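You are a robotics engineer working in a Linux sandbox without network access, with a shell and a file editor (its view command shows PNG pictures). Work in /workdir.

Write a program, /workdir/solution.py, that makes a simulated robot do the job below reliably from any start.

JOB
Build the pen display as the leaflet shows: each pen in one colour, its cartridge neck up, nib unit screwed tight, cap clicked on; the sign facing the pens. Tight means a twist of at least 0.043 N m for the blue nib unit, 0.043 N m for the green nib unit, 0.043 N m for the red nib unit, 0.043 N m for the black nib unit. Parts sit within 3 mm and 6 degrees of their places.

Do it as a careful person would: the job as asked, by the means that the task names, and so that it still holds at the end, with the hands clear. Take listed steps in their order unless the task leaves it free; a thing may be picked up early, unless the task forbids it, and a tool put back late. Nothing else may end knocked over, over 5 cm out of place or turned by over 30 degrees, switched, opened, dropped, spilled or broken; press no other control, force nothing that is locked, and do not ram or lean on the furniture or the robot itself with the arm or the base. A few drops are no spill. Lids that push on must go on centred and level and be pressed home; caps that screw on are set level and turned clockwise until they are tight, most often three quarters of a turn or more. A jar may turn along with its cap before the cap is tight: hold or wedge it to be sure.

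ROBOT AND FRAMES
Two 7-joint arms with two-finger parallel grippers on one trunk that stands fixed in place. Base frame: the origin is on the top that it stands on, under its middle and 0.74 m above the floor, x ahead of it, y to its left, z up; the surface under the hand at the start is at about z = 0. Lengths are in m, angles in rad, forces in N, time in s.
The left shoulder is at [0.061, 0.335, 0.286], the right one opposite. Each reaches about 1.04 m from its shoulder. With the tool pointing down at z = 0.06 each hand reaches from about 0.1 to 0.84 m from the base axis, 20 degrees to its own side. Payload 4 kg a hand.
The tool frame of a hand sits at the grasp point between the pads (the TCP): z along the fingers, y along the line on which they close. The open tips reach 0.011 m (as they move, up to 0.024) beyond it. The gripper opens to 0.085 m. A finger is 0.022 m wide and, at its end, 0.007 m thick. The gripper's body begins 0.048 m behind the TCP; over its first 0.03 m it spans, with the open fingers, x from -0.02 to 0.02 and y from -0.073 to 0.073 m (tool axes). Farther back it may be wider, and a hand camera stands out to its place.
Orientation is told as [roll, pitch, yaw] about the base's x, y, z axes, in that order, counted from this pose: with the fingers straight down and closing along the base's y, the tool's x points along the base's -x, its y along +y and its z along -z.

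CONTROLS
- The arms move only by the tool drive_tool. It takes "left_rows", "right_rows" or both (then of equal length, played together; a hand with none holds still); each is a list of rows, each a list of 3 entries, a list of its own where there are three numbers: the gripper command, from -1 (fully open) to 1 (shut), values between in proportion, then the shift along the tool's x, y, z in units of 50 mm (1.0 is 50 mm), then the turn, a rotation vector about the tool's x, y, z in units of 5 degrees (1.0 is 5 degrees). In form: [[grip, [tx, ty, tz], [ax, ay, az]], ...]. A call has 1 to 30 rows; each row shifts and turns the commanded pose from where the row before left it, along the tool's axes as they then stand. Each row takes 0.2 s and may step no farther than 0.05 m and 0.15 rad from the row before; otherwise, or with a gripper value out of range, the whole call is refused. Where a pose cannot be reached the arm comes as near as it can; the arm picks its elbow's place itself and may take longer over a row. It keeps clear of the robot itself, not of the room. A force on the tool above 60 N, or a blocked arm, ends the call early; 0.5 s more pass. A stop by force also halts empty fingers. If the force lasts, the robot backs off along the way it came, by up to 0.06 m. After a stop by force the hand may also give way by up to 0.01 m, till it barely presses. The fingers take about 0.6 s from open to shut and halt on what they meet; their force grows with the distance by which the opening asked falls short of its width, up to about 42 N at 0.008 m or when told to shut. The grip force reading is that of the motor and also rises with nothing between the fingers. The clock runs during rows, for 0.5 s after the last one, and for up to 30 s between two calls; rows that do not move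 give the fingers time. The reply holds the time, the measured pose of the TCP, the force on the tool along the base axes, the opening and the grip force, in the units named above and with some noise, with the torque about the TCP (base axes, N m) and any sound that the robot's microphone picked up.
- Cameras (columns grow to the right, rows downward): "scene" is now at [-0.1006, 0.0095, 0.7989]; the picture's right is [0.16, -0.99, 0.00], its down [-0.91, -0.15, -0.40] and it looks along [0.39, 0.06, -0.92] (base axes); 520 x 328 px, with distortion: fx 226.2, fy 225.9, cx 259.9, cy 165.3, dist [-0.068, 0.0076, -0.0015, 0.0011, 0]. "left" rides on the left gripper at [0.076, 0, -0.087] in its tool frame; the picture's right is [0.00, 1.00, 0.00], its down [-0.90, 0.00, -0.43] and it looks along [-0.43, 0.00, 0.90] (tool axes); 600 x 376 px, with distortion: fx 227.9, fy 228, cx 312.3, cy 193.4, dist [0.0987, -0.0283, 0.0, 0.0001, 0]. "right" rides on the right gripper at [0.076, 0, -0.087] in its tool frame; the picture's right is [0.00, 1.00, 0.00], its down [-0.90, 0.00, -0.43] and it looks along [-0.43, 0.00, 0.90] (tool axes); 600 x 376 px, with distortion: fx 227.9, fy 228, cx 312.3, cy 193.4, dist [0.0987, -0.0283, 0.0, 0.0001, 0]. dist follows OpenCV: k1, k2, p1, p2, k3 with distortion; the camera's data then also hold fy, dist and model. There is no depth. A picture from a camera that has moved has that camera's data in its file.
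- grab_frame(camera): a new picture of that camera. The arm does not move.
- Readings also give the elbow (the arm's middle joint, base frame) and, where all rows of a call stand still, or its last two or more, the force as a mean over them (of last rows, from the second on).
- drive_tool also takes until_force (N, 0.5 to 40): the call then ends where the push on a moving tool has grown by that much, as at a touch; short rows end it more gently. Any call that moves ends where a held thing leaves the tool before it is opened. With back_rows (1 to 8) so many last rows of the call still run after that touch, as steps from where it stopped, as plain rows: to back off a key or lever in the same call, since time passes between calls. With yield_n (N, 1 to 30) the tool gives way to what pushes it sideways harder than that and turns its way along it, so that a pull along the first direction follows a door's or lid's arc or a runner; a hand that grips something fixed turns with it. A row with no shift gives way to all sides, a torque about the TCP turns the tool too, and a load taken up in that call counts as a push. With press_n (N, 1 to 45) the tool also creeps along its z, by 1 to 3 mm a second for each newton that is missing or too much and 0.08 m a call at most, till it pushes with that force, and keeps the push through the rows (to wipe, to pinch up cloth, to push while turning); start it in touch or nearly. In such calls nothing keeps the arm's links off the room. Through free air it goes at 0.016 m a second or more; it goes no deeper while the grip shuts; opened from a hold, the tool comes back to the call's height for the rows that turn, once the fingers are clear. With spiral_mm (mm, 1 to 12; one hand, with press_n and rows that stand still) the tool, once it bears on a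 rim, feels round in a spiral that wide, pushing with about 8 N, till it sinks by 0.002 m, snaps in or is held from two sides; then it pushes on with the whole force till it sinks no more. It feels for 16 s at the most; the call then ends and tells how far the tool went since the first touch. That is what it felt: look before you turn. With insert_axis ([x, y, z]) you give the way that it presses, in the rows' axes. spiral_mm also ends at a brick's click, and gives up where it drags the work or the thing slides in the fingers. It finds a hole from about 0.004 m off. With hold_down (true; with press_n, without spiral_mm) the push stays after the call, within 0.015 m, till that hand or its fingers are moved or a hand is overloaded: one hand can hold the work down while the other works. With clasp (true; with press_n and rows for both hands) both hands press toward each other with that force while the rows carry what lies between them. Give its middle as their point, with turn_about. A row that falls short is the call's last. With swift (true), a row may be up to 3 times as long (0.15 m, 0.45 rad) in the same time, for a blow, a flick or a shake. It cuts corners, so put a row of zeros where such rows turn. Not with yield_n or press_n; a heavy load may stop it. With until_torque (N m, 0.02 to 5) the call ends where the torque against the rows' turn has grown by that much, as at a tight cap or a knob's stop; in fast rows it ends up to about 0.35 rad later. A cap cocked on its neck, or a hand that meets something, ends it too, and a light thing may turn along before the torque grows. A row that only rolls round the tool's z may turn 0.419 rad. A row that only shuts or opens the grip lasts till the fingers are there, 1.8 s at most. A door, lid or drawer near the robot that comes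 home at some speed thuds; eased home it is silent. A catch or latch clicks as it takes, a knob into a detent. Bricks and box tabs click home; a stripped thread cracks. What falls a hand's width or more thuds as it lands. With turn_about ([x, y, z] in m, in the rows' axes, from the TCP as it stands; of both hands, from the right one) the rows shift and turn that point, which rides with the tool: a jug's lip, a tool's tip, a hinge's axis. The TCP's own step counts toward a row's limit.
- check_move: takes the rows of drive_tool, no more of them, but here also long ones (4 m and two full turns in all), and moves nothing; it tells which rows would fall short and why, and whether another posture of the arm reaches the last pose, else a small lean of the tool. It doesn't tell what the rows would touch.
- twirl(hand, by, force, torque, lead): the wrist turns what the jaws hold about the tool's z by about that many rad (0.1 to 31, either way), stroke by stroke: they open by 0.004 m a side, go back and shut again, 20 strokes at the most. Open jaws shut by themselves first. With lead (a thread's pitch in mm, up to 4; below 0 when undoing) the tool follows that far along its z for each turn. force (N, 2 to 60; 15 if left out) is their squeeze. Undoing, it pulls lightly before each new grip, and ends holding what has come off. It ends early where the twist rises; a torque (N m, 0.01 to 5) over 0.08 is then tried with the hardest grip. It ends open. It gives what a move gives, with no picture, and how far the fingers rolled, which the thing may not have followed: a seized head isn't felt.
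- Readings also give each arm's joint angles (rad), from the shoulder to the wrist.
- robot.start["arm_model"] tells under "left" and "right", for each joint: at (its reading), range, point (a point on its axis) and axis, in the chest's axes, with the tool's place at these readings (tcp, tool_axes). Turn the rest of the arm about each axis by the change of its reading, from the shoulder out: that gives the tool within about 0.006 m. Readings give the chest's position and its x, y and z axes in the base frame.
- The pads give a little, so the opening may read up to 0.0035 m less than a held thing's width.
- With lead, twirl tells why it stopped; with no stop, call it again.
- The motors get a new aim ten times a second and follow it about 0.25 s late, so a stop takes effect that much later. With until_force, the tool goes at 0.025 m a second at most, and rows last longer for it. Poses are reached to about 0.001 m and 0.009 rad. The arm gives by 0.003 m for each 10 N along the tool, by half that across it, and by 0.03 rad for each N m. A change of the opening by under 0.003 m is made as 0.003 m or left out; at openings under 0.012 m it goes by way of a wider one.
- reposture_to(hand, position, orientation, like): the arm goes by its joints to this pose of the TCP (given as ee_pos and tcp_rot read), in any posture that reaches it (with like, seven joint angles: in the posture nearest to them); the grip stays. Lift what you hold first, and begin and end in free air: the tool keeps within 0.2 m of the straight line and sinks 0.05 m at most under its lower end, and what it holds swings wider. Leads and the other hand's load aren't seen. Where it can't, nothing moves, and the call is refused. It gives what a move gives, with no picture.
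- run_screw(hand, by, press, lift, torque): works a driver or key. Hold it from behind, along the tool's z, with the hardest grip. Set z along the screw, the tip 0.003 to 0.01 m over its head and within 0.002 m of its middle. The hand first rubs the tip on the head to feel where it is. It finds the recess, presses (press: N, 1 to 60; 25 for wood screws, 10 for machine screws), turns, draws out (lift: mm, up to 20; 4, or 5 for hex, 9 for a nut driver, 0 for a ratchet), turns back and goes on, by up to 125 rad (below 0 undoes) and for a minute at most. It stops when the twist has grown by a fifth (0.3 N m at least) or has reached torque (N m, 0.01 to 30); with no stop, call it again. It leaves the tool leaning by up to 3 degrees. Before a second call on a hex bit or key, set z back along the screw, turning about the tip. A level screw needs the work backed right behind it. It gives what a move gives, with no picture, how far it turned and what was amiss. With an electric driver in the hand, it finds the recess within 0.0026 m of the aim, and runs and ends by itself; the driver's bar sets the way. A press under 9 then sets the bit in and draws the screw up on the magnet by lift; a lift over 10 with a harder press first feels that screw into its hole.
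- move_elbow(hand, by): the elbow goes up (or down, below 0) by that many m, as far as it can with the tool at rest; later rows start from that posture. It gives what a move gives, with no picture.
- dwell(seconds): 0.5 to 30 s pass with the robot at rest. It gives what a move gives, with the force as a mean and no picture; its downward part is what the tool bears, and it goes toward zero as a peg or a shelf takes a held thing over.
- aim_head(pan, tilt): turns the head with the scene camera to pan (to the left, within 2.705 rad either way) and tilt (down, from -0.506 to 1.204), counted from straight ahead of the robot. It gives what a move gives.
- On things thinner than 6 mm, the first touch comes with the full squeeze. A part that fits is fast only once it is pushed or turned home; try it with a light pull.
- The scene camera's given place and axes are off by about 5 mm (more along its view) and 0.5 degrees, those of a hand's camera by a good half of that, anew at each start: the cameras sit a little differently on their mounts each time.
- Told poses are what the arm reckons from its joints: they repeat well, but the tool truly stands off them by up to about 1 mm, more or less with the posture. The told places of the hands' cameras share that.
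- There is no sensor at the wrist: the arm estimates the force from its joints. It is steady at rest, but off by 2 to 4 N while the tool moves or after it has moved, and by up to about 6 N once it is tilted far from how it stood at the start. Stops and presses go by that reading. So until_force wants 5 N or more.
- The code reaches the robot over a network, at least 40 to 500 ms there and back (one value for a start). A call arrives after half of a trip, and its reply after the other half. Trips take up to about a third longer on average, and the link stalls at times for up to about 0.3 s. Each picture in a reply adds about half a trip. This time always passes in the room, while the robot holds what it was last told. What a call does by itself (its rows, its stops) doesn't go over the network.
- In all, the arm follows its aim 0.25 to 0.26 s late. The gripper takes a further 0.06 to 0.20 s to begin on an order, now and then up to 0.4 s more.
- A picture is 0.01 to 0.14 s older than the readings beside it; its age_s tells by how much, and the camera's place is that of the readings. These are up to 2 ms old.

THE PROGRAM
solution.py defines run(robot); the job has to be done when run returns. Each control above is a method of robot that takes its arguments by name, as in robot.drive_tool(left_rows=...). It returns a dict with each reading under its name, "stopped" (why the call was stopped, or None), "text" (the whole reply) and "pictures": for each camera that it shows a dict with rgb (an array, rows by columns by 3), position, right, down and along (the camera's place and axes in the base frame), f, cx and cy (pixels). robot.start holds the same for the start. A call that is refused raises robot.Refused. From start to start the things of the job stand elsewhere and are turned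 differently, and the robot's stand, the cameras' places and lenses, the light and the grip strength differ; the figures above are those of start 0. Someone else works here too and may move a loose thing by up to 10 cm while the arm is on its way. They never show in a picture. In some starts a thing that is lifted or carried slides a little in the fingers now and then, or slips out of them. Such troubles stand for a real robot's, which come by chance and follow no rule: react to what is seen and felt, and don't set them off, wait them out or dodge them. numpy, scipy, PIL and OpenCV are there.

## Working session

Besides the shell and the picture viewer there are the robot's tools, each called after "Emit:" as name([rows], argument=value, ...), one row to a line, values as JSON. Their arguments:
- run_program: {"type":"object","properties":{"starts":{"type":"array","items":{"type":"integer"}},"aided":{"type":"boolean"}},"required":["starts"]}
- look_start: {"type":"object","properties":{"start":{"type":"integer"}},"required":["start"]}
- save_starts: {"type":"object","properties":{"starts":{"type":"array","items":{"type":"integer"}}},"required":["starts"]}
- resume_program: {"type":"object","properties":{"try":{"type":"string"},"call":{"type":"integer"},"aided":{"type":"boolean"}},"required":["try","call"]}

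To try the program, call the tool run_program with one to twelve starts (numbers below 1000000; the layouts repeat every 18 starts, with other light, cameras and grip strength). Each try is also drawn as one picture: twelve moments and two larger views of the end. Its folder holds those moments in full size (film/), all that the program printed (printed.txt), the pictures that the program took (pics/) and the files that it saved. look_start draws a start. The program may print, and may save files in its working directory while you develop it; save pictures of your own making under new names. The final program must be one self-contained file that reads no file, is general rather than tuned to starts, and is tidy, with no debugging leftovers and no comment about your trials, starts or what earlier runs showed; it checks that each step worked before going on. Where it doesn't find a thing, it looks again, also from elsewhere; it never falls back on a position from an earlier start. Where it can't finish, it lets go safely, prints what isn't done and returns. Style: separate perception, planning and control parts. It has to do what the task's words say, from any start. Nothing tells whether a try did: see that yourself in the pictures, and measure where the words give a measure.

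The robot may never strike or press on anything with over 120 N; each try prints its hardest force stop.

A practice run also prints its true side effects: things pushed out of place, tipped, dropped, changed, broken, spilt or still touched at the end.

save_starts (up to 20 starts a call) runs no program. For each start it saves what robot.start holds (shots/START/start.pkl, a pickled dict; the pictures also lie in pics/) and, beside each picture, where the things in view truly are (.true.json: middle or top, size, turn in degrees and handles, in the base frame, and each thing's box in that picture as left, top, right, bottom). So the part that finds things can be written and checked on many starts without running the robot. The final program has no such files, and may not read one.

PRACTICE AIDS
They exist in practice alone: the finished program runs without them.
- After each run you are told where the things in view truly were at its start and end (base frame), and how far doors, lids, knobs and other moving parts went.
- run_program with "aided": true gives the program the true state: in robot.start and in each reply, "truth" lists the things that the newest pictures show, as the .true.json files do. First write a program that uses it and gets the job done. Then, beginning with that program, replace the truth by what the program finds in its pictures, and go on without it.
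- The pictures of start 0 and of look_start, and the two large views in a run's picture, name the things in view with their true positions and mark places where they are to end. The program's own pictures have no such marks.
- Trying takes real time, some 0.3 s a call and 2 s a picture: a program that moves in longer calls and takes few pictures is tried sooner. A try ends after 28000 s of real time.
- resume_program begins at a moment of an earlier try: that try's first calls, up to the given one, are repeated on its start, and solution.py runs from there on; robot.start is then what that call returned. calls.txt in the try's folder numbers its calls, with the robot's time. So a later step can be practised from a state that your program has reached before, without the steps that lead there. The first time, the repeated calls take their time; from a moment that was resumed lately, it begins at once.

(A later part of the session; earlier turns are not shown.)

```bash
cd /workdir/dev/src; cat 54_skills* 52_eyes*
```

```text
HOVER, ASIDE = 30 * MM, 22 * MM                 # where a part waits, over and beside its seat, for a last look
WELL_IN, JUST_IN = 8.5 * MM, 10 * MM            # how far above its seat a part that has gone in may come to a stop
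SNUG, POOR = 1.5 * MM, 16                       # the room and the cost at which a grasp becomes doubtful
ROLLING_PRELOAD = 3 * MM                        # the arm's give that bears on a part while it is rolled
TIGHT = 0.1                                     # N m, well over the 0.043 that is asked for
CLICK_FORCES = (12, 19, 26, 33, 40, 45, 45)     # N, tried in turn
THREAD_LEAD, THREAD_TURNS = 2 * MM, 3
PROBES = [0 * X] + [radius * MM * heading(angle * DEG) for radius, angles in (
    (1.2, (0, 180, 90, 270)), (1.9, (45, 225, 135, 315)), (2.8, (0, 180, 90, 270))) for angle in angles]


class Worker(Lookout):
    """The skills of the two hands."""

    def __init__(self, robot):
        super().__init__(robot)
        self.tried = {part: [] for part in self.scene.parts}    # the tool's poses that were used on each part
        self.clicked, self.board_shifts_left = set(), 8

    def grasps(self, part, *ignored):
        return plan_grasps(self.hands, part, self.scene.seat(part), self.scene.known(part, *ignored), self.tried[part])

    def approaches(self, part, *ignored):
        """The best grasps of a part or, if it is hemmed in, every so often the best ways to draw it out."""
        grasps = self.grasps(part, *ignored)
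        cramped = not grasps or (grasps[0].room < SNUG or grasps[0].cost > POOR) and len(self.tried[part]) % 3
        if cramped and axis(part.pose)[2] < 0.5 and part.kind is not SIGN:
            return plan_drags(self.hands, part, self.scene.known(part, *ignored), self.tried[part]) or grasps
        return grasps

    def in_the_way(self, part):
        """A loose part that lies over a part's seat, or is easily taken and makes it hard to get at; or None."""
        def trouble(*ignored):
            return min((option.cost + 3 * isinstance(option, Drag) for option in self.approaches(part, *ignored)),
                       default=np.inf)

        def roomy(thing):
            return any(grasp.room >= SNUG for grasp in self.grasps(thing)[:1])

        over_seat = transform(self.scene.seat(part), np.outer(np.linspace(0, part.kind.length, 10), Z))
        for other in self.scene.loose():
            if other is not part and other.clearance(over_seat).min() < part.shape.high[0] + 8 * MM:
                return other
        if roomy(part):
            return None
        near = [other for other in self.scene.loose() if other is not part and other.kind is not SIGN
                and np.linalg.norm(other.centre - part.centre) < 0.07 and roomy(other)]
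        troubles = {None: trouble() - 3, **{other: trouble(other) for other in near}} if near else {None: 0}
        return min(troubles, key=troubles.get)

    def spread(self, hand, approach):
        """Sets the opening that an approach needs, clear of all things."""
        gap = approach.grip.opening if isinstance(approach, Grasp) else 0
        if clearance(transform(hand.pose, tool_points(round(gap / MM), False)), self.scene.known(), AMPLE) < AMPLE:
            hand.rise(STAND_OFF)
        hand.open(gap)

    def come_near(self, hand, outer, inner):
        """Goes to a pose in front of a part, unless the hand is about there already; False if there is no way."""
        there = hand.off(outer) < 12 * MM and hand.can_follow(interpolate(hand.pose, inner))
        return there or self.reach(hand, outer, [inner])

    def pick(self, part):
        """Goes near a part and looks at it afresh; then picks it up, or else makes room around it."""
        options, views = self.approaches(part), []
        if (not options or options[0].cost > POOR or len(self.tried[part]) > 4) and self.shift_board(part):
            return None
        if not options:
            self.scene.doubt(part)
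            self.look_around(part.last_seen)
            raise Setback(f'no way was found to take hold of the {part.name}')
        hand = options[0].hand
        self.park(hand.other)
        self.spread(hand, options[0])
        if not part.carrier:
            views += self.look(hand, [part.centre], 0.17, [origin(options[0].stand_off @ CAMERA_IN_TOOL) - part.centre])
        if not any(self.reach(hand, option.stand_off, [option.tool]) for option in options if option.hand is hand):
            self.tried[part] += [option.tool for option in options if option.hand is hand][:4]
            raise Setback(f'there was no way to the {part.name}')
        views.append(hand.view())
        self.scene.review(part.centre, views, part)
        if not self.scene.confirm(part, views):
            self.look_around(part.last_seen)
            raise Setback(f'the {part.name} was not where it had been seen')
        options = self.approaches(part)
        for option in options:
            handy = option.hand is hand and option.cost < options[0].cost + 4
            if handy and self.come_near(hand, option.stand_off, option.tool):
                self.tried[part].append(option.tool)
                self.spread(hand, option)
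                return self.take(part, option) if isinstance(option, Grasp) else self.draw_out(part, option)
        raise Setback(f'the {part.name} called for another approach')

    def take(self, part, grasp):
        """Closes the fingers on a part, checks its width and lifts it."""
        hand, tool, grip = grasp.hand, grasp.tool, grasp.grip
        note('take', part.name, hand.name, grasp.cost, grasp.room / MM, grip.cost, grip.opening / MM)  # DEV
        hand.settle(tool @ shift(-Z * 35 * MM), axis(tool))
        if hand.feel(tool, 8) and distance(hand.pose, tool) > 2 * MM:
            hand.withdraw()
            raise Setback(f'the fingers met something on the way to the {part.name}')
        hand.open(0)
        note('shut', hand.gap / MM, grip.width / MM, origin(inverse(tool) @ hand.pose) / MM)  # DEV
        if not max(grip.width - 5.7 * MM, EMPTY_GAP) < hand.gap < grip.width + 5.7 * MM:
            hand.open(grip.opening)
            hand.withdraw()
            self.scene.doubt(part)
            self.look_around(part.last_seen)
            raise Setback(f'the fingers did not close on the {part.name}')
        way_out = axis(part.pose) if axis(part.pose)[2] > 0.9 else -axis(tool)
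        part.put(hand.pose @ gripped(inverse(hand.pose) @ part.pose, part.kind, hand.gap), hand)
        hand.held = part
        self.scene.doubts[part].clear()
        hand.line(shift(0.09 * way_out) @ hand.pose, 0.02)

    def draw_out(self, part, drag):
        """Rolls or pushes a part that lies against something toward the open."""
        hand, tool = drag.hand, drag.tool
        hand.settle(tool @ shift(-Z * 14 * MM), axis(tool))
        for _ in range(2):
            touched = hand.feel(tool @ shift(Z * 8 * MM * drag.rolling))
            if down := origin(inverse(tool) @ hand.pose)[2] > -3 * MM:
                break
        note('drag', part.name, hand.name, drag.rolling, drag.cost, drag.move / MM, touched, origin(inverse(tool) @ hand.pose) / MM)  # DEV
        if down and touched >= drag.rolling:
            hand.line(hand.pose @ shift(Z * ROLLING_PRELOAD * drag.rolling))
            hand.line(shift(drag.stroke) @ hand.pose, 2.5 * MM, until_force=15)
            part.put(shift(drag.move / 2) @ part.pose)
        hand.withdraw()
        part.put(None)
        self.look_around(part.last_seen)

    def shift_board(self, part):
        """Slides the peg board a little away from a part that it hems in; False if that can't be done."""
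        def plan(hands):
            return plan_board_shifts(hands, part, board, self.board_home, scene.known(part, board))

        scene, board = self.scene, self.scene.board
        if not self.board_shifts_left or part.carrier or rides(part, board) or not (options := plan(self.hands)):
            return False
        self.board_shifts_left -= 1
        hand = options[0].hand
        self.park(hand.other)
        if not any(self.reach(hand, option.stand_off, [option.tool]) for option in options if option.hand is hand):
            return False
        scene.follow(board, [hand.view()])
        drag = next((drag for drag in plan([hand]) if self.come_near(hand, drag.stand_off, drag.tool)), None)
        if drag is None:
            return False
        hand.open(PEG_GAP)
        hand.settle(drag.tool @ shift(-Z * 20 * MM))
        hand.feel(drag.tool, 8)
        hand.open(0)
        start = hand.pose
        if abs(hand.gap - PEG_WIDTH) < 3 * MM:
            hand.line(shift(drag.stroke) @ start, 2.5 * MM, until_force=15)
            for thing in [other for other in scene.loose() if rides(other, board)] + [board]:
                thing.put(shift((origin(hand.pose) - origin(start)) * [1, 1, 0]) @ thing.pose)
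        note('board', hand.name, hand.gap / MM, drag.move / MM, (origin(hand.pose) - origin(start)) / MM)  # DEV
        moved = distance(hand.pose, start) > 5 * MM
        hand.open(PEG_GAP)
        hand.withdraw()
        part.put(None)
        self.look_around(part.last_seen)
        if not moved:
            raise Setback('the peg board did not move')
        return True

    def hand_over(self, giver):
        """Passes a part that is held from the side to the other hand, which takes it by its upper end."""
        part, taker = giver.held, giver.other
        self.look_across(giver)
        if (relative := takeover(part.kind, part.place, giver.gap)) is None:
            return
        width = top_grip(part.kind)[1]
        taker.withdraw()
        taker.open(width + 14 * MM)
        if not self.reach(giver, offering(giver)):
            raise Setback(f'the {part.name} could not be held out')
        tools = sorted((giver.pose @ relative @ turn(Z * roll) for roll in (0, np.pi)),
                       key=lambda tool: awkwardness(taker, tool))
        tool = next((tool for tool in tools if self.reach(taker, tool @ shift(-Z * 0.065), [tool])), None)
        if tool is None:
            raise Setback(f'the {taker.name} hand could not get to the {part.name}')
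        taker.settle(tool @ shift(-Z * 38 * MM), axis(tool))
        if taker.feel(tool, 8) and distance(taker.pose, tool) > 5 * MM:
            taker.withdraw()
            raise Setback(f'the {taker.name} hand met something on the way to the {part.name}')
        taker.open(0)
        note('shut', taker.gap / MM, width / MM, origin(inverse(tool) @ taker.pose) / MM)  # DEV
        if not width - 4 * MM < taker.gap < width + 5.7 * MM:
            taker.open(width + 14 * MM)
            taker.withdraw()
            raise Setback(f'the {taker.name} hand did not get hold of the {part.name}')
        part.put(taker.pose @ gripped(inverse(taker.pose) @ part.pose, part.kind, taker.gap), taker)
        giver.held, taker.held = None, part
        giver.open(giver.gap + 25 * MM)
        giver.withdraw()

    def set_down(self, hand):
        """Puts what a hand holds down on a free bit of the table."""
        part = hand.held
        self.park(hand.other)
        for tool in free_places(hand, self.scene.known(part)):
            if self.reach(hand, shift(Z * STAND_OFF) @ tool, [tool]):
                hand.line(shift(Z * 15 * MM) @ tool)
                hand.feel(shift(-Z * 4 * MM) @ tool)
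                part.put(part.pose)
                hand.open(hand.gap + 14 * MM)
                hand.withdraw()
                return
        raise Setback(f'there was no free place for the {part.name}')

    def hover(self, hands, part, place, opening):
        """Brings a hand over a seat as if it held the part at a place in its fingers, and looks at the seat afresh.

        Gives the hand, its view, and the pose in which it would have the part at the seat.
        """
        scene, kind = self.scene, part.kind
        above = shift(Z * (kind.entry - kind.seat + HOVER))
        for hand, yaw in seatings(hands, kind, scene.seat(part), place, opening, scene.known(part)):
            self.park(hand.other)
            tool = scene.seat(part) @ turn(Z * yaw) @ inverse(place)
            if any(self.reach(hand, above @ tool @ shift(Y * aside), [tool]) for aside in (ASIDE, -ASIDE, 0)):
                view = hand.view()
                if not scene.follow(scene.stand, [view]):
                    self.recover_stand()
                    raise Setback('the stand was not where it had been seen')
                if kind in (CARTRIDGE, NIB, CAP):
                    scene.follow_barrel(part.colour, view)
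                fresh = scene.seat(part) @ turn(Z * yaw) @ inverse(place)
                note('hover', hand.name, (origin(fresh) - origin(tool)) / MM)  # DEV
                if distance(fresh, tool) > 10 * MM:
                    raise Setback('the stand had been moved')
                return hand, view, fresh
        raise Setback(f'there was no way to the place of the {part.name}')

    def set_in(self, hand):
        """Lowers the part that a hand holds upright into its seat and lets go of it."""
        part, kind = hand.held, hand.held.kind
        part.place = gripped(part.place, kind, hand.gap, (-1) ** len(self.tried[part]))
        for _ in range(3):
            self.inspect(hand)
            _, view, tool = self.hover([hand], part, part.place, hand.gap + 12 * MM)
            seat = tool @ part.place
            if kind is SIGN or confirm_held(part, view):
                break
        tool, hand.heard = seat @ inverse(part.place), ''
        self.tried[part].append(tool)
        self.scene.delivered.add(part)
        if kind is SIGN:
            self.lower_into_slot(hand, tool)
        else:
            hand.settle(shift(Z * (kind.entry - kind.seat + 4 * MM)) @ tool)
            (self.lower_into_hole if kind in (BARREL, BOTTLE) else self.lower_onto_pen)(hand, tool)
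        if hand.above(tool) > JUST_IN:
            hand.rise(kind.entry - kind.seat + HOVER - hand.above(tool))
            raise Setback(f'the {part.name} did not go in')
        if 'snap' in hand.heard:
            self.clicked.add(part)
        part.put(shift(Z * THREAD_LEAD * THREAD_TURNS * (kind is NIB)) @ self.scene.seat(part), self.scene.stand)
        hand.open(hand.gap + 12 * MM)
        hand.withdraw()

    @staticmethod
    def lower_into_hole(hand, tool):
        """Feels a part down into a hole of the stand, and rubs round for the hole if it lands on the rim."""
        hand.feel(shift(-Z * 3 * MM) @ tool)
        note('lowered', hand.held.name, (origin(hand.pose) - origin(tool)) / MM, hand.gap / MM)  # DEV
        if hand.above(tool) > JUST_IN:
            hand.wait(2, press_n=8, spiral_mm=3, insert_axis=(-hand.pose[2, :3]).tolist())
            note('spiral', (origin(hand.pose) - origin(tool)) / MM)  # DEV

    @staticmethod
    def lower_onto_pen(hand, tool):
        """Feels a part down onto a pen. The pen would lean along with rubbing, so the part is lifted between tries."""
        for attempt, aside in enumerate(PROBES):
            if attempt:
                hand.rise(4 * MM)
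                hand.line(shift(aside + Z * (hand.above(tool) + 2 * MM)) @ tool)
            hand.feel(shift(aside - Z * 3 * MM) @ tool)
            note('lowered', hand.held.name, aside / MM, (origin(hand.pose) - origin(tool)) / MM)  # DEV
            if hand.above(tool) < (WELL_IN if attempt < 4 else JUST_IN):
                break

    def lower_into_slot(self, hand, tool):
        """Leads the sign into its slot by one lower corner, and levels it with that corner at the slot's end."""
        def at(*way):
            return corner_first(tool @ sign.place, *way) @ inverse(sign.place)

        def room(pose):
            body = transform(pose, tool_points(3, False))
            return min(hand.arm.ease(pose), clearance(body, self.scene.known(sign), 0.03))

        sign = hand.held
        side = max((1, -1), key=lambda side: room(at(side, 15, 0, -8, 15)))
        hand.settle(at(side, 15, 0, -8, 26))
        for across in (0, 0.9, -0.9, 1.7, -1.7, 0.4, -0.4, 2.5, -2.5, 3.3, -3.3):
            if across:
                hand.rise(4 * MM)
                hand.line(at(side, 15, across, -8, 27))
            hand.feel(at(side, 15, across, -8, 14))
            note('corner', side, across, (origin(hand.pose) - origin(at(side, 15, 0, -8, 0))) / MM)  # DEV
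            if hand.above(at(side, 15, across, -8, 14)) < 4 * MM:
                levelling = zip((12, 9, 6, 4, 2, 0), (-5, -2, 0, 1, 1.5, 1.5))
                hand.move([at(side, tilt, across, along, 14) for tilt, along in levelling], until_force=12)
                note('levelled', (origin(hand.pose) - origin(tool)) / MM, rotation_of(inverse(tool) @ hand.pose) / DEG)  # DEV
                hand.feel(at(side, 0, across, 0.5, -3), 8)
                note('lowered', (origin(hand.pose) - origin(tool)) / MM)  # DEV
                break

    def screw(self, nib):
        """Screws a nib unit that sits on its barrel tight: until the twist has risen twice in a row."""
        grip, width = top_grip(NIB)
        hand, _, tool = self.hover(self.hands, nib, inverse(grip), width + 12 * MM)
        hand.open(width + 12 * MM)
        height = origin(nib.pose)[2] - origin(self.scene.seat(nib))[2]
        hand.settle(shift(Z * (height + 25 * MM)) @ tool)
        if hand.feel(shift(Z * height) @ tool, 8) and hand.above(tool) > height + 3 * MM:
            hand.withdraw()
            raise Setback(f'the fingers met something on the way to the {nib.name}')
        nib.put(self.scene.seat(nib), self.scene.stand)
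        stops, left = 0, 2 * np.pi * THREAD_TURNS + 2
        for _ in range(6):
            reply = hand.call('twirl', hand=hand.name, by=max(left, 3), force=20, torque=TIGHT, lead=THREAD_LEAD / MM)
            rolled, twisted = reply['fingers rolled'], 'twist' in (reply['stopped'] or '')
            note('twirl', rolled, reply['stopped'], hand.gap / MM, (origin(hand.pose) - origin(tool)) / MM)  # DEV
            left, stops = left - rolled, (stops + 1 if rolled < 0.5 else 1) * twisted
            if stops == 2 or hand.gap < width + 4 * MM:
                break
        hand.command = 1 - 2 * hand.gap / OPEN_GAP
        hand.withdraw()
        if hand.gap < width + 4 * MM:
            self.scene.doubt(nib)
        if stops < 2:
            raise Setback(f'the {nib.name} did not come tight')

    def press(self, part):
        """Feels for a part's top with the shut fingertips and presses it home, a cap until it clicks."""
        place = inverse(pose_along(Z * (part.kind.length + fingertip(0)), -Z, Y))
        hand, _, tool = self.hover(self.hands, part, place, 0)
        hand.open(0)
        hand.settle(shift(Z * (JUST_IN + 4 * MM)) @ tool)
        hand.heard = ''
        if not hand.feel(shift(-Z * 6 * MM) @ tool):
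            hand.rise(STAND_OFF)
            self.scene.doubt(part)
            raise Setback(f'the {part.name} was not felt in its place')
        clicks = part.kind is CAP and part not in self.clicked
        for force in CLICK_FORCES if clicks else CLICK_FORCES[:1]:
            if 'snap' not in hand.heard and (clicks or hand.above(tool) > 2 * MM):
                hand.move([shift(Z * hand.above(tool)) @ tool] * 8, press_n=force)
                note('press', force, hand.heard, (origin(hand.pose) - origin(tool)) / MM)  # DEV
        height = hand.above(tool)
        note('pressed', part.name, height / MM)  # DEV
        if 'snap' in hand.heard:
            self.clicked.add(part)
        hand.rise(STAND_OFF)
        if height > 3 * MM or part.kind is CAP and part not in self.clicked:
            raise Setback(f'the {part.name} did not go home')


# What the hands keep clear of until the table has been seen, and the places at which they look.
UNSEEN = Thing('whatever stands on the table', Shape([box((0, 800), (-800, 800), (0, 115), 'grey')]), np.eye(4))
OVERVIEW = {'left': ((0.34, 0.4), (0.34, 0.2), (0.34, 0.2), (0.3, 0), (0.3, 0)),
            'right': ((0.3, -0.45), (0.3, -0.25), (0.46, -0.45), (0.34, -0.25), (0.3, -0.05), (0.3, -0.05))}
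AHEAD = {'left': (0.25, 0.05), 'right': (-0.15, -0.45)}
OVER_STAND = np.array([(0.04, 0, 0), (-0.04, 0, 0), (0, 0.03, 0), (0, -0.03, 0)])
AROUND_BOARD = np.c_[[(0.11, 0.07), (0.11, -0.07), (0, -0.09), (-0.11, -0.07), (-0.11, 0.07), (0, 0.09)], np.zeros(6)]
SWEEP = ((0.3, -0.2), (0.3, -0.45), (0.3, 0.05), (0.3, 0.3), (0.45, -0.1), (0.15, -0.1), (0.35, 0.5))


class Lookout:
    """Moves the hands about the table and looks through their cameras, to keep the scene up to date."""

    def __init__(self, robot):
        readings = dict(robot.start)
        self.hands = self.left, self.right = [Hand(robot, readings, name) for name in ('left', 'right')]
        self.left.other, self.right.other = self.right, self.left
        self.scene, self.unseen, self.board_home = Scene(), [UNSEEN], None

    def reach(self, hand, goal, then=()):
        """Takes a hand past all things to a pose from which it can go on to some more; False if there is no way."""
        return hand.travel(goal, self.scene.known(hand.held) + self.unseen, then)

    def park(self, hand):
        """Takes a hand out of the other's way."""
        if distance(hand.pose, hand.parking) > 0.03 and not self.reach(hand, hand.parking):
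            hand.withdraw(0.05)
            if not self.reach(hand, hand.parking):
                hand.go_home()
                self.reach(hand, hand.parking)
        if not hand.held:
            hand.open(OPEN_GAP)

    def regroup(self):
        """Parks both hands and takes the strain out of the arms' postures."""
        for hand in sorted(self.hands, key=lambda hand: bool(hand.held)):
            self.park(hand)
            if distance(hand.pose, hand.parking) < 0.03:
                hand.reposture(hand.parking)

    def look(self, hand, targets, height, seen_from=()):
        """Views of places from a height above them, each from another side; those out of reach are left out."""
        self.park(hand.other)
        views, sides = [], list(seen_from)
        for target in targets:
            target = np.r_[target, 0][:3]
            eyes = [target + side for side in sides[-3:]]
            options = outlooks(hand, target, self.scene.known(hand.held), height, eyes)
            if any(self.reach(hand, tool) for tool in options[:16]):
                views.append(hand.view())
                sides.append(views[-1].eye - target)
        return views

    def nearest_hand(self, place):
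        """The empty hand that can best look at a place."""
        over = shift(np.r_[place[:2], 0.2])
        return min(self.hands, key=lambda hand: bool(hand.held) - hand.side * place[1] + distance(hand.pose, over) / 5)

    def survey(self, aside):
        """Finds the furniture, calibrates both cameras on the stand and finds the parts.

        The viewpoints are shifted so far aside from the usual ones.
        """
        scene, views, self.unseen = self.scene, [], [UNSEEN]
        for thing in scene.parts + scene.furniture:
            thing.put(None)
        for hand in self.hands:
            hand.line(shift([0.38, origin(hand.pose)[1], 0.36]) @ shift(-origin(hand.pose)) @ hand.pose, 0.045)
        for hand in self.hands:
            views += self.look(hand, np.add(OVERVIEW[hand.name], aside), 0.34)
            for y in np.add(AHEAD[hand.name], aside):
                if self.reach(hand, looking([0.4, y, 0.42], [0.48, y, 0], X)):
                    views.append(hand.view())
        if not scene.find_furniture([scene.stand, scene.leaflet], views):
            raise Setback('the stand and the leaflet were not both seen')
        for hand in (self.right, self.left):
            for _ in range(3):
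                views += self.look(hand, transform(scene.stand.pose, OVER_STAND), 0.23)
                scene.find_furniture([scene.stand], views[-2:])
                if scene.calibrate(hand.mount, views):
                    break
        if not scene.find_furniture([scene.rack, scene.board], views):
            raise Setback('the rack and the peg board were not both seen')
        scene.find_furniture([scene.leaflet, scene.tray], views)
        views += self.look(self.left, [scene.rack.centre + aside * Y] * 3, 0.23)
        scene.follow(scene.rack, views[-3:])
        scene.find([part for part in scene.parts if part.kind in (BARREL, CARTRIDGE, SIGN)], views, anywhere=False)
        if scene.part(SIGN, *SIGN.colours).place is None:
            raise Setback('the sign was not seen in the rack')
        self.unseen = []
        close = self.look(self.right, transform(scene.board.pose, AROUND_BOARD), 0.21)
        for thing in (scene.stand, scene.board, scene.tray):
            if thing.place is not None:
                scene.follow(thing, close)
        scene.find([part for part in scene.parts if part.place is None], views + close)
        self.board_home = scene.board.pose

    def recover_stand(self):
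        """Looks for the stand after it wasn't seen where it had been."""
        stand = self.scene.stand
        self.scene.follow(stand, self.look(self.nearest_hand(stand.centre), [stand.centre] * 2, 0.3))

    def look_around(self, place):
        """Looks at a bit of the table from several sides, for the parts that are missing or have moved."""
        views, nearest = [], self.nearest_hand(place)
        for hand in (nearest, nearest.other):
            if len(views) < 3 and not hand.held:
                hand.open(OPEN_GAP)
                views += self.look(hand, np.add(place[:2], [(0, 0), (0, 0.04), (0, -0.04), (0, 0)]), 0.23)
        if views:
            self.scene.review(np.r_[place[:2], 0], views, None, 0.15)
            self.scene.find([part for part in self.scene.parts if part.place is None], views)

    def search(self, part):
        """Looks for a part where it was last seen, then all over the table; False if it isn't found."""
        places = [] if part.last_seen is None else [part.last_seen[:2]]
        for place in places + sorted(SWEEP, key=lambda place: np.linalg.norm(place - places[0]) if places else 0):
            self.look_around(place)
            if part.place is not None:
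                return True
        self.scene.doubts[part].clear()
        return False

    def look_across(self, hand):
        """Measures with the other camera, looking across the fingers, how a part sits in a hand; gives the view."""
        part, viewer = hand.held, hand.other
        self.park(viewer)
        if not self.reach(hand, showing(hand)):
            raise Setback(f'the {part.name} could not be held out')
        target = transform(part.pose, Z * min(part.kind.top_grip, part.kind.length * 0.8) / 2)
        eyes = [target + unit([0, -hand.side, 1]) * (part.shape.high[1] + away) for away in (0.16, 0.18, 0.21)]
        if not any(self.reach(viewer, looking(eye, target, top)) for eye in eyes for top in (X, X + Z)):
            raise Setback(f'the {part.name} could not be looked at')
        view = viewer.view()
        place, score = fit_held(view, hand.pose, part, IN_FINGERS)
        note('inspect', part.name, score, place_change(part.place, place), part_error(part, hand.pose @ place))  # DEV
        if score > FAINT:
            part.place = centred(place, part.kind)
        elif part.kind is not SIGN:
            raise Setback(f'the {part.name} was not made out in the fingers')
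        return view

    def inspect(self, hand):
        """Measures how a part sits upright in a hand, looking across the fingers and then along them.

        In the second view the fingers centre the part, so it shows by how much the two arms disagree.
        """
        part, first, tool = hand.held, self.look_across(hand), hand.pose
        if part.kind is SIGN or not self.reach(hand, tool @ turn(-Z * np.sign(tool[2, 1]) * 90 * DEG)):
            return
        seen, score = fit_held(hand.other.view(), hand.pose, part, ACROSS_FINGERS, SLIPS[:1])
        place = centred(seen, part.kind)
        note('inspect2', score, place_change(place, seen), place_change(part.place, place))  # DEV
        if score > FAINT and distance(seen, place) < 3 * MM:
            part.place, disagreement = place, shift(origin(hand.pose @ seen) - origin(hand.pose @ place))
            part.place = centred(fit_held(first, disagreement @ tool, part, IN_FINGERS, SLIPS[:1])[0], part.kind)
```

```bash
cd /workdir/dev/src; cat 00_head* 42_routes* 50_control*
```

```text
"""Builds the pen display that the leaflet shows, with a two-armed robot.

The leaflet's steps are: barrels into the stand, cartridges neck up, nib units screwed on, caps clicked on,
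ink bottles into their wells, and the sign into its slot with its print toward the pens.

The file has five parts: geometry, models of the things, perception, planning and control. The job at the end
ties them together. Poses are 4 x 4 matrices in the base frame, and lengths are in metres unless told otherwise.
"""
import functools
import itertools
from dataclasses import dataclass

import cv2
import numpy as np
from scipy import ndimage
from scipy.spatial.transform import Rotation

MM = 0.001
DEG = np.pi / 180
X, Y, Z = np.eye(3)


# ======================================================================================================
# Geometry
# ======================================================================================================

def unit(vectors):
    vectors = np.asarray(vectors, float)
    return vectors / np.maximum(np.linalg.norm(vectors, axis=-1, keepdims=True), 1e-12)


def angle_between(a, b):
    return float(np.arccos(np.clip(unit(a) @ unit(b), -1, 1)))


def skew(v):
    """The matrix of the cross product with a vector."""
    return np.array([[0, -v[2], v[1]], [v[2], 0, -v[0]], [-v[1], v[0], 0]])


def shift(vector):
    pose = np.eye(4)
    pose[:3, 3] = vector
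    return pose


def turn(rotation_vector):
    pose = np.eye(4)
    angle = np.linalg.norm(rotation_vector)
    if angle > 1e-12:
        k = skew(np.asarray(rotation_vector) / angle)
        pose[:3, :3] += np.sin(angle) * k + (1 - np.cos(angle)) * k @ k
    return pose


def rotation_of(pose):
    return Rotation.from_matrix(pose[:3, :3]).as_rotvec()


def inverse(pose):
    result = np.eye(4)
    result[:3, :3] = pose[:3, :3].T
    result[:3, 3] = -pose[:3, 3] @ pose[:3, :3]
    return result


def transform(pose, points):
    return np.asarray(points) @ pose[:3, :3].T + pose[:3, 3]


def origin(pose):
    return pose[:3, 3]


def axis(pose):
    return pose[:3, 2]


def yaw_of(pose):
    return float(np.arctan2(pose[1, 0], pose[0, 0]))


def on_table(pose):
    """The level pose on the table that lies under a pose."""
    return shift(origin(pose) * [1, 1, 0]) @ turn(Z * yaw_of(pose))


def heading(angle):
    """The level direction at an angle from x."""
    return np.array([np.cos(angle), np.sin(angle), 0.0])


def pose_along(position, z_axis, x_hint):
    """The pose at a position with the given z axis and its x axis as near to the hint as can be."""
    pose = shift(position)
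    pose[:3, 2] = unit(z_axis)
    pose[:3, 1] = unit(np.cross(z_axis, x_hint))
    pose[:3, 0] = np.cross(pose[:3, 1], pose[:3, 2])
    return pose


def swing(a, b):
    """The rotation vector of the shortest turn from one direction to another."""
    return unit(np.cross(a, b)) * angle_between(a, b)


def distance(a, b):
    return float(np.linalg.norm(origin(a) - origin(b)))


def distance_from_segment(points, a, b):
    """How near any of the points comes to the segment between two ends."""
    shares = np.clip((points - a) @ (b - a) / ((b - a) @ (b - a)), 0, 1)
    return float(np.linalg.norm(points - a - np.outer(shares, b - a), axis=1).min())


MARGIN = 12 * MM
TRAVEL_FLOOR = 80 * MM


@functools.cache
def tool_points(gap_mm, fine):
    """Points all over the gripper and the wrist, in the tool's frame; if fine, they lie densely on the fingers."""
    fingers = gripper(gap_mm).hull(3 * MM) if fine else np.zeros((0, 3))
    return np.vstack([fingers[fingers[:, 2] > -10 * MM], gripper(gap_mm).hull(14 * MM), WRIST.hull(25 * MM)])


def swept(poses, points):
    return np.vstack([transform(pose, points) for pose in poses])


def clearances(points, things, reach):
    """The distance of each point from the nearest thing, but no more than the reach."""
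    low, high, room = points.min(0), points.max(0), np.full(len(points), reach)
    for thing in things:
        centre = thing.centre
        if np.linalg.norm(centre - np.clip(centre, low, high)) < thing.shape.radius + reach:
            local = transform(inverse(thing.pose), points)
            near = np.all((local > thing.shape.low - reach) & (local < thing.shape.high + reach), axis=1)
            room[near] = np.minimum(room[near], thing.shape.clearance(local[near]))
    return room


def clearance(points, things, reach):
    return clearances(points, things, reach).min()


def arm_things(hand):
    """A hand's gripper and arm as obstacles."""
    shoulder, elbow, wrist = hand.arm.forward(hand.joints)[1][[1, 3, 5]]
    return [Thing('gripper', gripper(round(hand.gap / MM)), hand.pose), Thing('wrist', WRIST, hand.pose),
            *(Thing('limb', LIMB, pose_along(a, b - a, X + Y))
              for a, b in ((shoulder, shoulder - Z), (shoulder, elbow), (elbow, wrist)))]


def ways(start, goal, home):
    """Paths between two poses, the shortest first: straight, over the top, or by the arm's home, each way round."""
    paths = []
    for winding in (0, 1, -1):
        paths.append(interpolate(start, goal, winding=winding))
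        for height in (0.15, 0.2, 0.26, 0.33):
            top, over = (shift(Z * max(0, height - origin(pose)[2])) @ pose for pose in (start, goal))
            if distance(start, top) + distance(goal, over) > 0.015:
                paths.append(joined(start, top) + interpolate(top, over, winding=winding) + joined(over, goal))
        for there in (0, 1, -1):
            paths.append(joined(start, top) + interpolate(top, home, winding=there)
                         + interpolate(home, over, winding=winding) + joined(over, goal))
    return sorted(paths, key=len)


def joined(start, goal):
    """The poses from one pose to another; none if they are at the same place."""
    return interpolate(start, goal, 0.04) if distance(start, goal) > 1 * MM else []


def arm_is_clear(arm, postures, things):
    """Whether the forearm keeps off the things, and the camera off its own arm, in all these postures.

    The robot itself keeps its elbows off the mast.
    """
    reached = [arm.forward(joints)[:2] for joints in postures[::-2]]
    forearm = np.vstack([np.linspace(points[3], points[5], 6) for _, points in reached])
    return (clearance(forearm, [thing for thing in things if thing.shape is not MAST], 0.07) == 0.07
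            and min(arm.camera_room(tool, points[3]) for tool, points in reached) > -10 * MM)


def plan_route(hand, goal, then, things):
    """The poses of a free way to a goal from which the arm can go on through some more poses; None without one."""
    start, things = hand.pose, things + arm_things(hand.other)
    body = tool_points(round(hand.gap / MM), False)
    if hand.held:
        body = np.vstack([body, transform(hand.held.place, hand.held.shape.hull(14 * MM))])
    if clearance(transform(goal, body), things, MARGIN) < MARGIN:
        return None
    onward = [pose for a, b in zip([goal, *then], then) for pose in interpolate(a, b)]
    best, least = None, np.inf
    for path in ways(start, goal, hand.home):
        if len(path) > least:
            break
        dense = [pose for a, b in zip([start] + path, path) for pose in interpolate(a, b, 0.024, 0.1)]
        rising = [np.abs(pose - start)[:2].max() < 1e-6 and pose[2, 3] > start[2, 3] for pose in dense]
        dense = dense[rising.index(False) if False in rising else -1:]
        midway = [pose for pose in dense if min(np.hypot(*(pose - end)[:2, 3]) for end in (start, goal)) > 0.04]
        if midway and swept(midway, body)[:, 2].min() < TRAVEL_FLOOR:
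            continue
        postures = hand.arm.follow(hand.joints, path + onward)
        if postures is None or clearance(swept(dense, body), things, MARGIN) < MARGIN * 0.8:
            continue
        strain = np.abs(postures[len(path) - 1][[0, 2, 4]]).max()
        cost = len(path) + 20 * max(hand.arm.lean(postures[-1]) - 0.3, 0) + 25 * max(strain - 1.3, 0)
        if cost < least and arm_is_clear(hand.arm, postures, things) and hand.can_follow(path + onward):
            best, least = path, cost
    return best


def awkwardness(hand, tool):
    """A rough cost of going to a pose; infinite where the arm can't take it with its elbow up."""
    outward = origin(tool) - hand.arm.hand * axis(tool) - hand.arm.shoulder
    roll = angle_between(outward * [1, 1, 0], tool[:3, 0] * [1, 1, 0])
    if hand.arm.ease(tool) < 0 or roll > 165 * DEG:
        return np.inf
    return (0.4 * np.linalg.norm(rotation_of(inverse(hand.pose) @ tool)) + 1.5 * max(roll - 120 * DEG, 0)
            + 20 * max(0.04 - hand.arm.ease(tool), 0))


def outlooks(hand, target, things, height, seen_from=()):
    """Poses from which a hand's camera sees a place from above, from another side than before; the best first."""
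    options = []
    for side, lean, more in itertools.product(np.arange(0, 360, 30) * DEG, (0.07, 0.02, 0.14), (0, 0.05, 0.1)):
        eye = target + lean * heading(side) + (height + more) * Z
        tool = looking(eye, target, heading(side))
        hidden = any(thing.hides(eye, target[None] + 0.01 * Z, 0)[0] for thing in things
                     if thing.clearance(target[None])[0] > 5 * MM)
        alike = max((0.1 - np.linalg.norm((eye - other)[:2]) for other in seen_from), default=0)
        cost = awkwardness(hand, tool) + 20 * more + max(10 * (0.07 - lean), 30 * (lean - 0.07))
        options.append((cost + 3 * hidden + 50 * max(alike, 0), tool))
    return [tool for cost, tool in sorted(options, key=lambda option: option[0]) if cost < np.inf]


# ======================================================================================================
# Control
# ======================================================================================================

TOOL_DOWN = np.diag([-1.0, 1, -1])
EMPTY_GAP = 1.2 * MM
ELBOW_UP = [0, 0.3, 0, 1.7, 0, 1.1, 0]


class Setback(Exception):
    """A step didn't work out. What is known is up to date, and the work can be taken up again from there."""


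class Refusal(Setback):
    """The robot refused a call, and nothing has moved."""


class Hand:
    """One arm with its gripper and camera: its readings and its elementary moves."""

    def __init__(self, robot, readings, name):
        self.robot, self.readings, self.name = robot, readings, name
        self.side = 1 if name == 'left' else -1
        self.arm = Arm(readings['arm_model'][name], np.array(readings['chest position']))
        self.home = pose_along([0.33, self.side * 0.3, 0.36], -Z, X)
        self.parking = pose_along([0.27, self.side * 0.56, 0.36], -Z, heading(self.side * 30 * DEG))
        self.mount, self.command, self.held, self.other, self.heard = Mount(), -1.0, None, None, ''

    @property
    def pose(self):
        pose = shift(self.readings[self.name + '_ee_pos'])
        pose[:3, :3] = Rotation.from_euler('xyz', self.readings[self.name + '_tcp_rot']).as_matrix() @ TOOL_DOWN
        return pose

    @property
    def joints(self):
        return np.array(self.readings[self.name + '_joint angles'])

    @property
    def gap(self):
        return float(np.clip(self.readings[self.name + '_finger_gap'], 0, OPEN_GAP))

    def call(self, control, **arguments):
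        """Calls the robot, and notices if a part has left either hand meanwhile."""
        try:
            reply = getattr(self.robot, control)(**arguments)
        except self.robot.Refused as refused:
            raise Refusal(f'the robot refused a call ({refused})') from refused
        self.readings.update(reply)
        self.heard += str(reply.get('heard', ''))
        note_reply(self, control, reply)  # DEV
        for hand in (self, self.other):
            if hand.held and hand.gap < EMPTY_GAP:
                part, hand.held = hand.held, None
                part.put(None)
                raise Setback(f'the {part.name} slipped out of the fingers')
        return reply

    def drive(self, rows, **options):
        return self.call('drive_tool', **{self.name + '_rows': rows}, **options)

    def rows(self, poses):
        """The rows that lead from each of the poses to the next."""
        steps = [inverse(a) @ b for a, b in zip(poses, poses[1:])]
        return [[self.command, (origin(step) / 0.05).tolist(), (rotation_of(step) / (5 * DEG)).tolist()]
                for step in steps]

    def can_follow(self, poses):
        """Asks the robot whether the arm would reach all of these poses in turn."""
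        poses = [self.pose] + poses[::-int(np.ceil(len(poses) / 30))][::-1]
        try:
            text = self.robot.check_move(**{self.name + '_rows': self.rows(poses)})['text']
        except self.robot.Refused:
            return False
        if 'fall short' in text: note('  ! check', text[:170])  # DEV
        return 'fall short' not in text

    def move(self, poses, **options):
        """Drives through the poses; gives the reason if the move was stopped on the way."""
        rows = self.rows([self.pose] + poses)
        for first in range(0, len(rows), 30):
            if stopped := self.drive(rows[first:first + 30], **options)['stopped']:
                return stopped
        return None

    def line(self, goal, step=0.03, **options):
        return self.move(interpolate(self.pose, goal, step), **options)

    def off(self, goal):
        """How far the tool stands off a pose, a degree counting as a millimetre."""
        return max(distance(self.pose, goal), np.linalg.norm(rotation_of(inverse(goal) @ self.pose)) / DEG * MM)

    def above(self, pose):
        return origin(self.pose)[2] - origin(pose)[2]

    def settle(self, goal, way=-Z):
        """Comes up to a pose nearby in ever shorter moves the same way, which keeps the joints' friction the same."""
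        start = self.pose
        for back, within in ((22 * MM, 6 * MM), (11 * MM, 6 * MM), (4 * MM, 6 * MM), (0, 3 * MM)):
            stop = shift(-way * back) @ goal
            if self.line(stop, 0.02, **({'until_force': 15} if back < 10 * MM else {})):
                self.line(shift(-way * 40 * MM) @ self.pose)
                raise Setback(f'the {self.name} hand met something')
            note('   settle', (origin(self.pose) - origin(goal) + way * back) / MM, rotation_of(self.pose @ inverse(goal)) / DEG)  # DEV
            if self.off(stop) > within:
                self.move(interpolate(self.pose, shift(-way * (22 * MM - back)) @ self.pose))
                self.line(start)
                raise Setback(f'the {self.name} hand fell short')

    def feel(self, goal, force=6):
        """Goes slowly toward a pose; True if it touched something on the way."""
        return bool(self.line(goal, 2.5 * MM, until_force=force))

    def rise(self, height):
        self.line(shift(Z * height) @ self.pose, 0.02)

    def withdraw(self, length=STAND_OFF):
        """Draws the hand straight back along its fingers."""
        self.line(self.pose @ shift(-Z * length), 0.02)

    def wait(self, rows, **options):
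        return self.drive([[self.command, [0, 0, 0], [0, 0, 0]]] * rows, **options)

    def open(self, gap):
        """Lets go of whatever the hand holds and sets its opening; at zero it grips."""
        self.held, command = None, float(np.clip(1 - 2 * gap / OPEN_GAP, -1, 1))
        if command != self.command:
            self.command = command
            self.wait(1)

    def view(self):
        """A picture of the hand's camera, taken once the arm is at rest."""
        self.call('dwell', seconds=0.5)
        picture = self.robot.grab_frame(camera=self.name)['pictures'][self.name]
        return View(picture, self.mount, [(hand.pose, hand.gap) for hand in (self, self.other)])

    def travel(self, goal, things, then=()):
        """Goes to a pose on a way that is free of the things; False if there is none."""
        route = plan_route(self, goal, list(then), things)
        if route is None:
            return False
        if self.move(route) or self.off(goal) > 10 * MM:
            self.go_home()
            raise Setback(f'the {self.name} arm did not get where it was sent')
        if self.arm.lean(self.joints) > 0.5:
            self.call('move_elbow', hand=self.name, by=0.3)
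        return True

    def reposture(self, pose):
        """Brings the arm by its joints to a pose in free air, in its usual posture; False if that is refused."""
        orientation = Rotation.from_matrix(pose[:3, :3] @ TOOL_DOWN).as_euler('xyz')
        try:
            self.call('reposture_to', hand=self.name, position=origin(pose).tolist(),
                      orientation=orientation.tolist(), like=ELBOW_UP)
        except Refusal:
            return False
        return True

    def go_home(self):
        """Brings the arm back to its usual place and posture, high over the table."""
        self.rise(max(0.3 - origin(self.pose)[2], 0.02))
        if not self.reposture(self.home):
            self.line(pose_along(origin(self.home), -Z, self.pose[:3, 0] + 0.1 * X))
```

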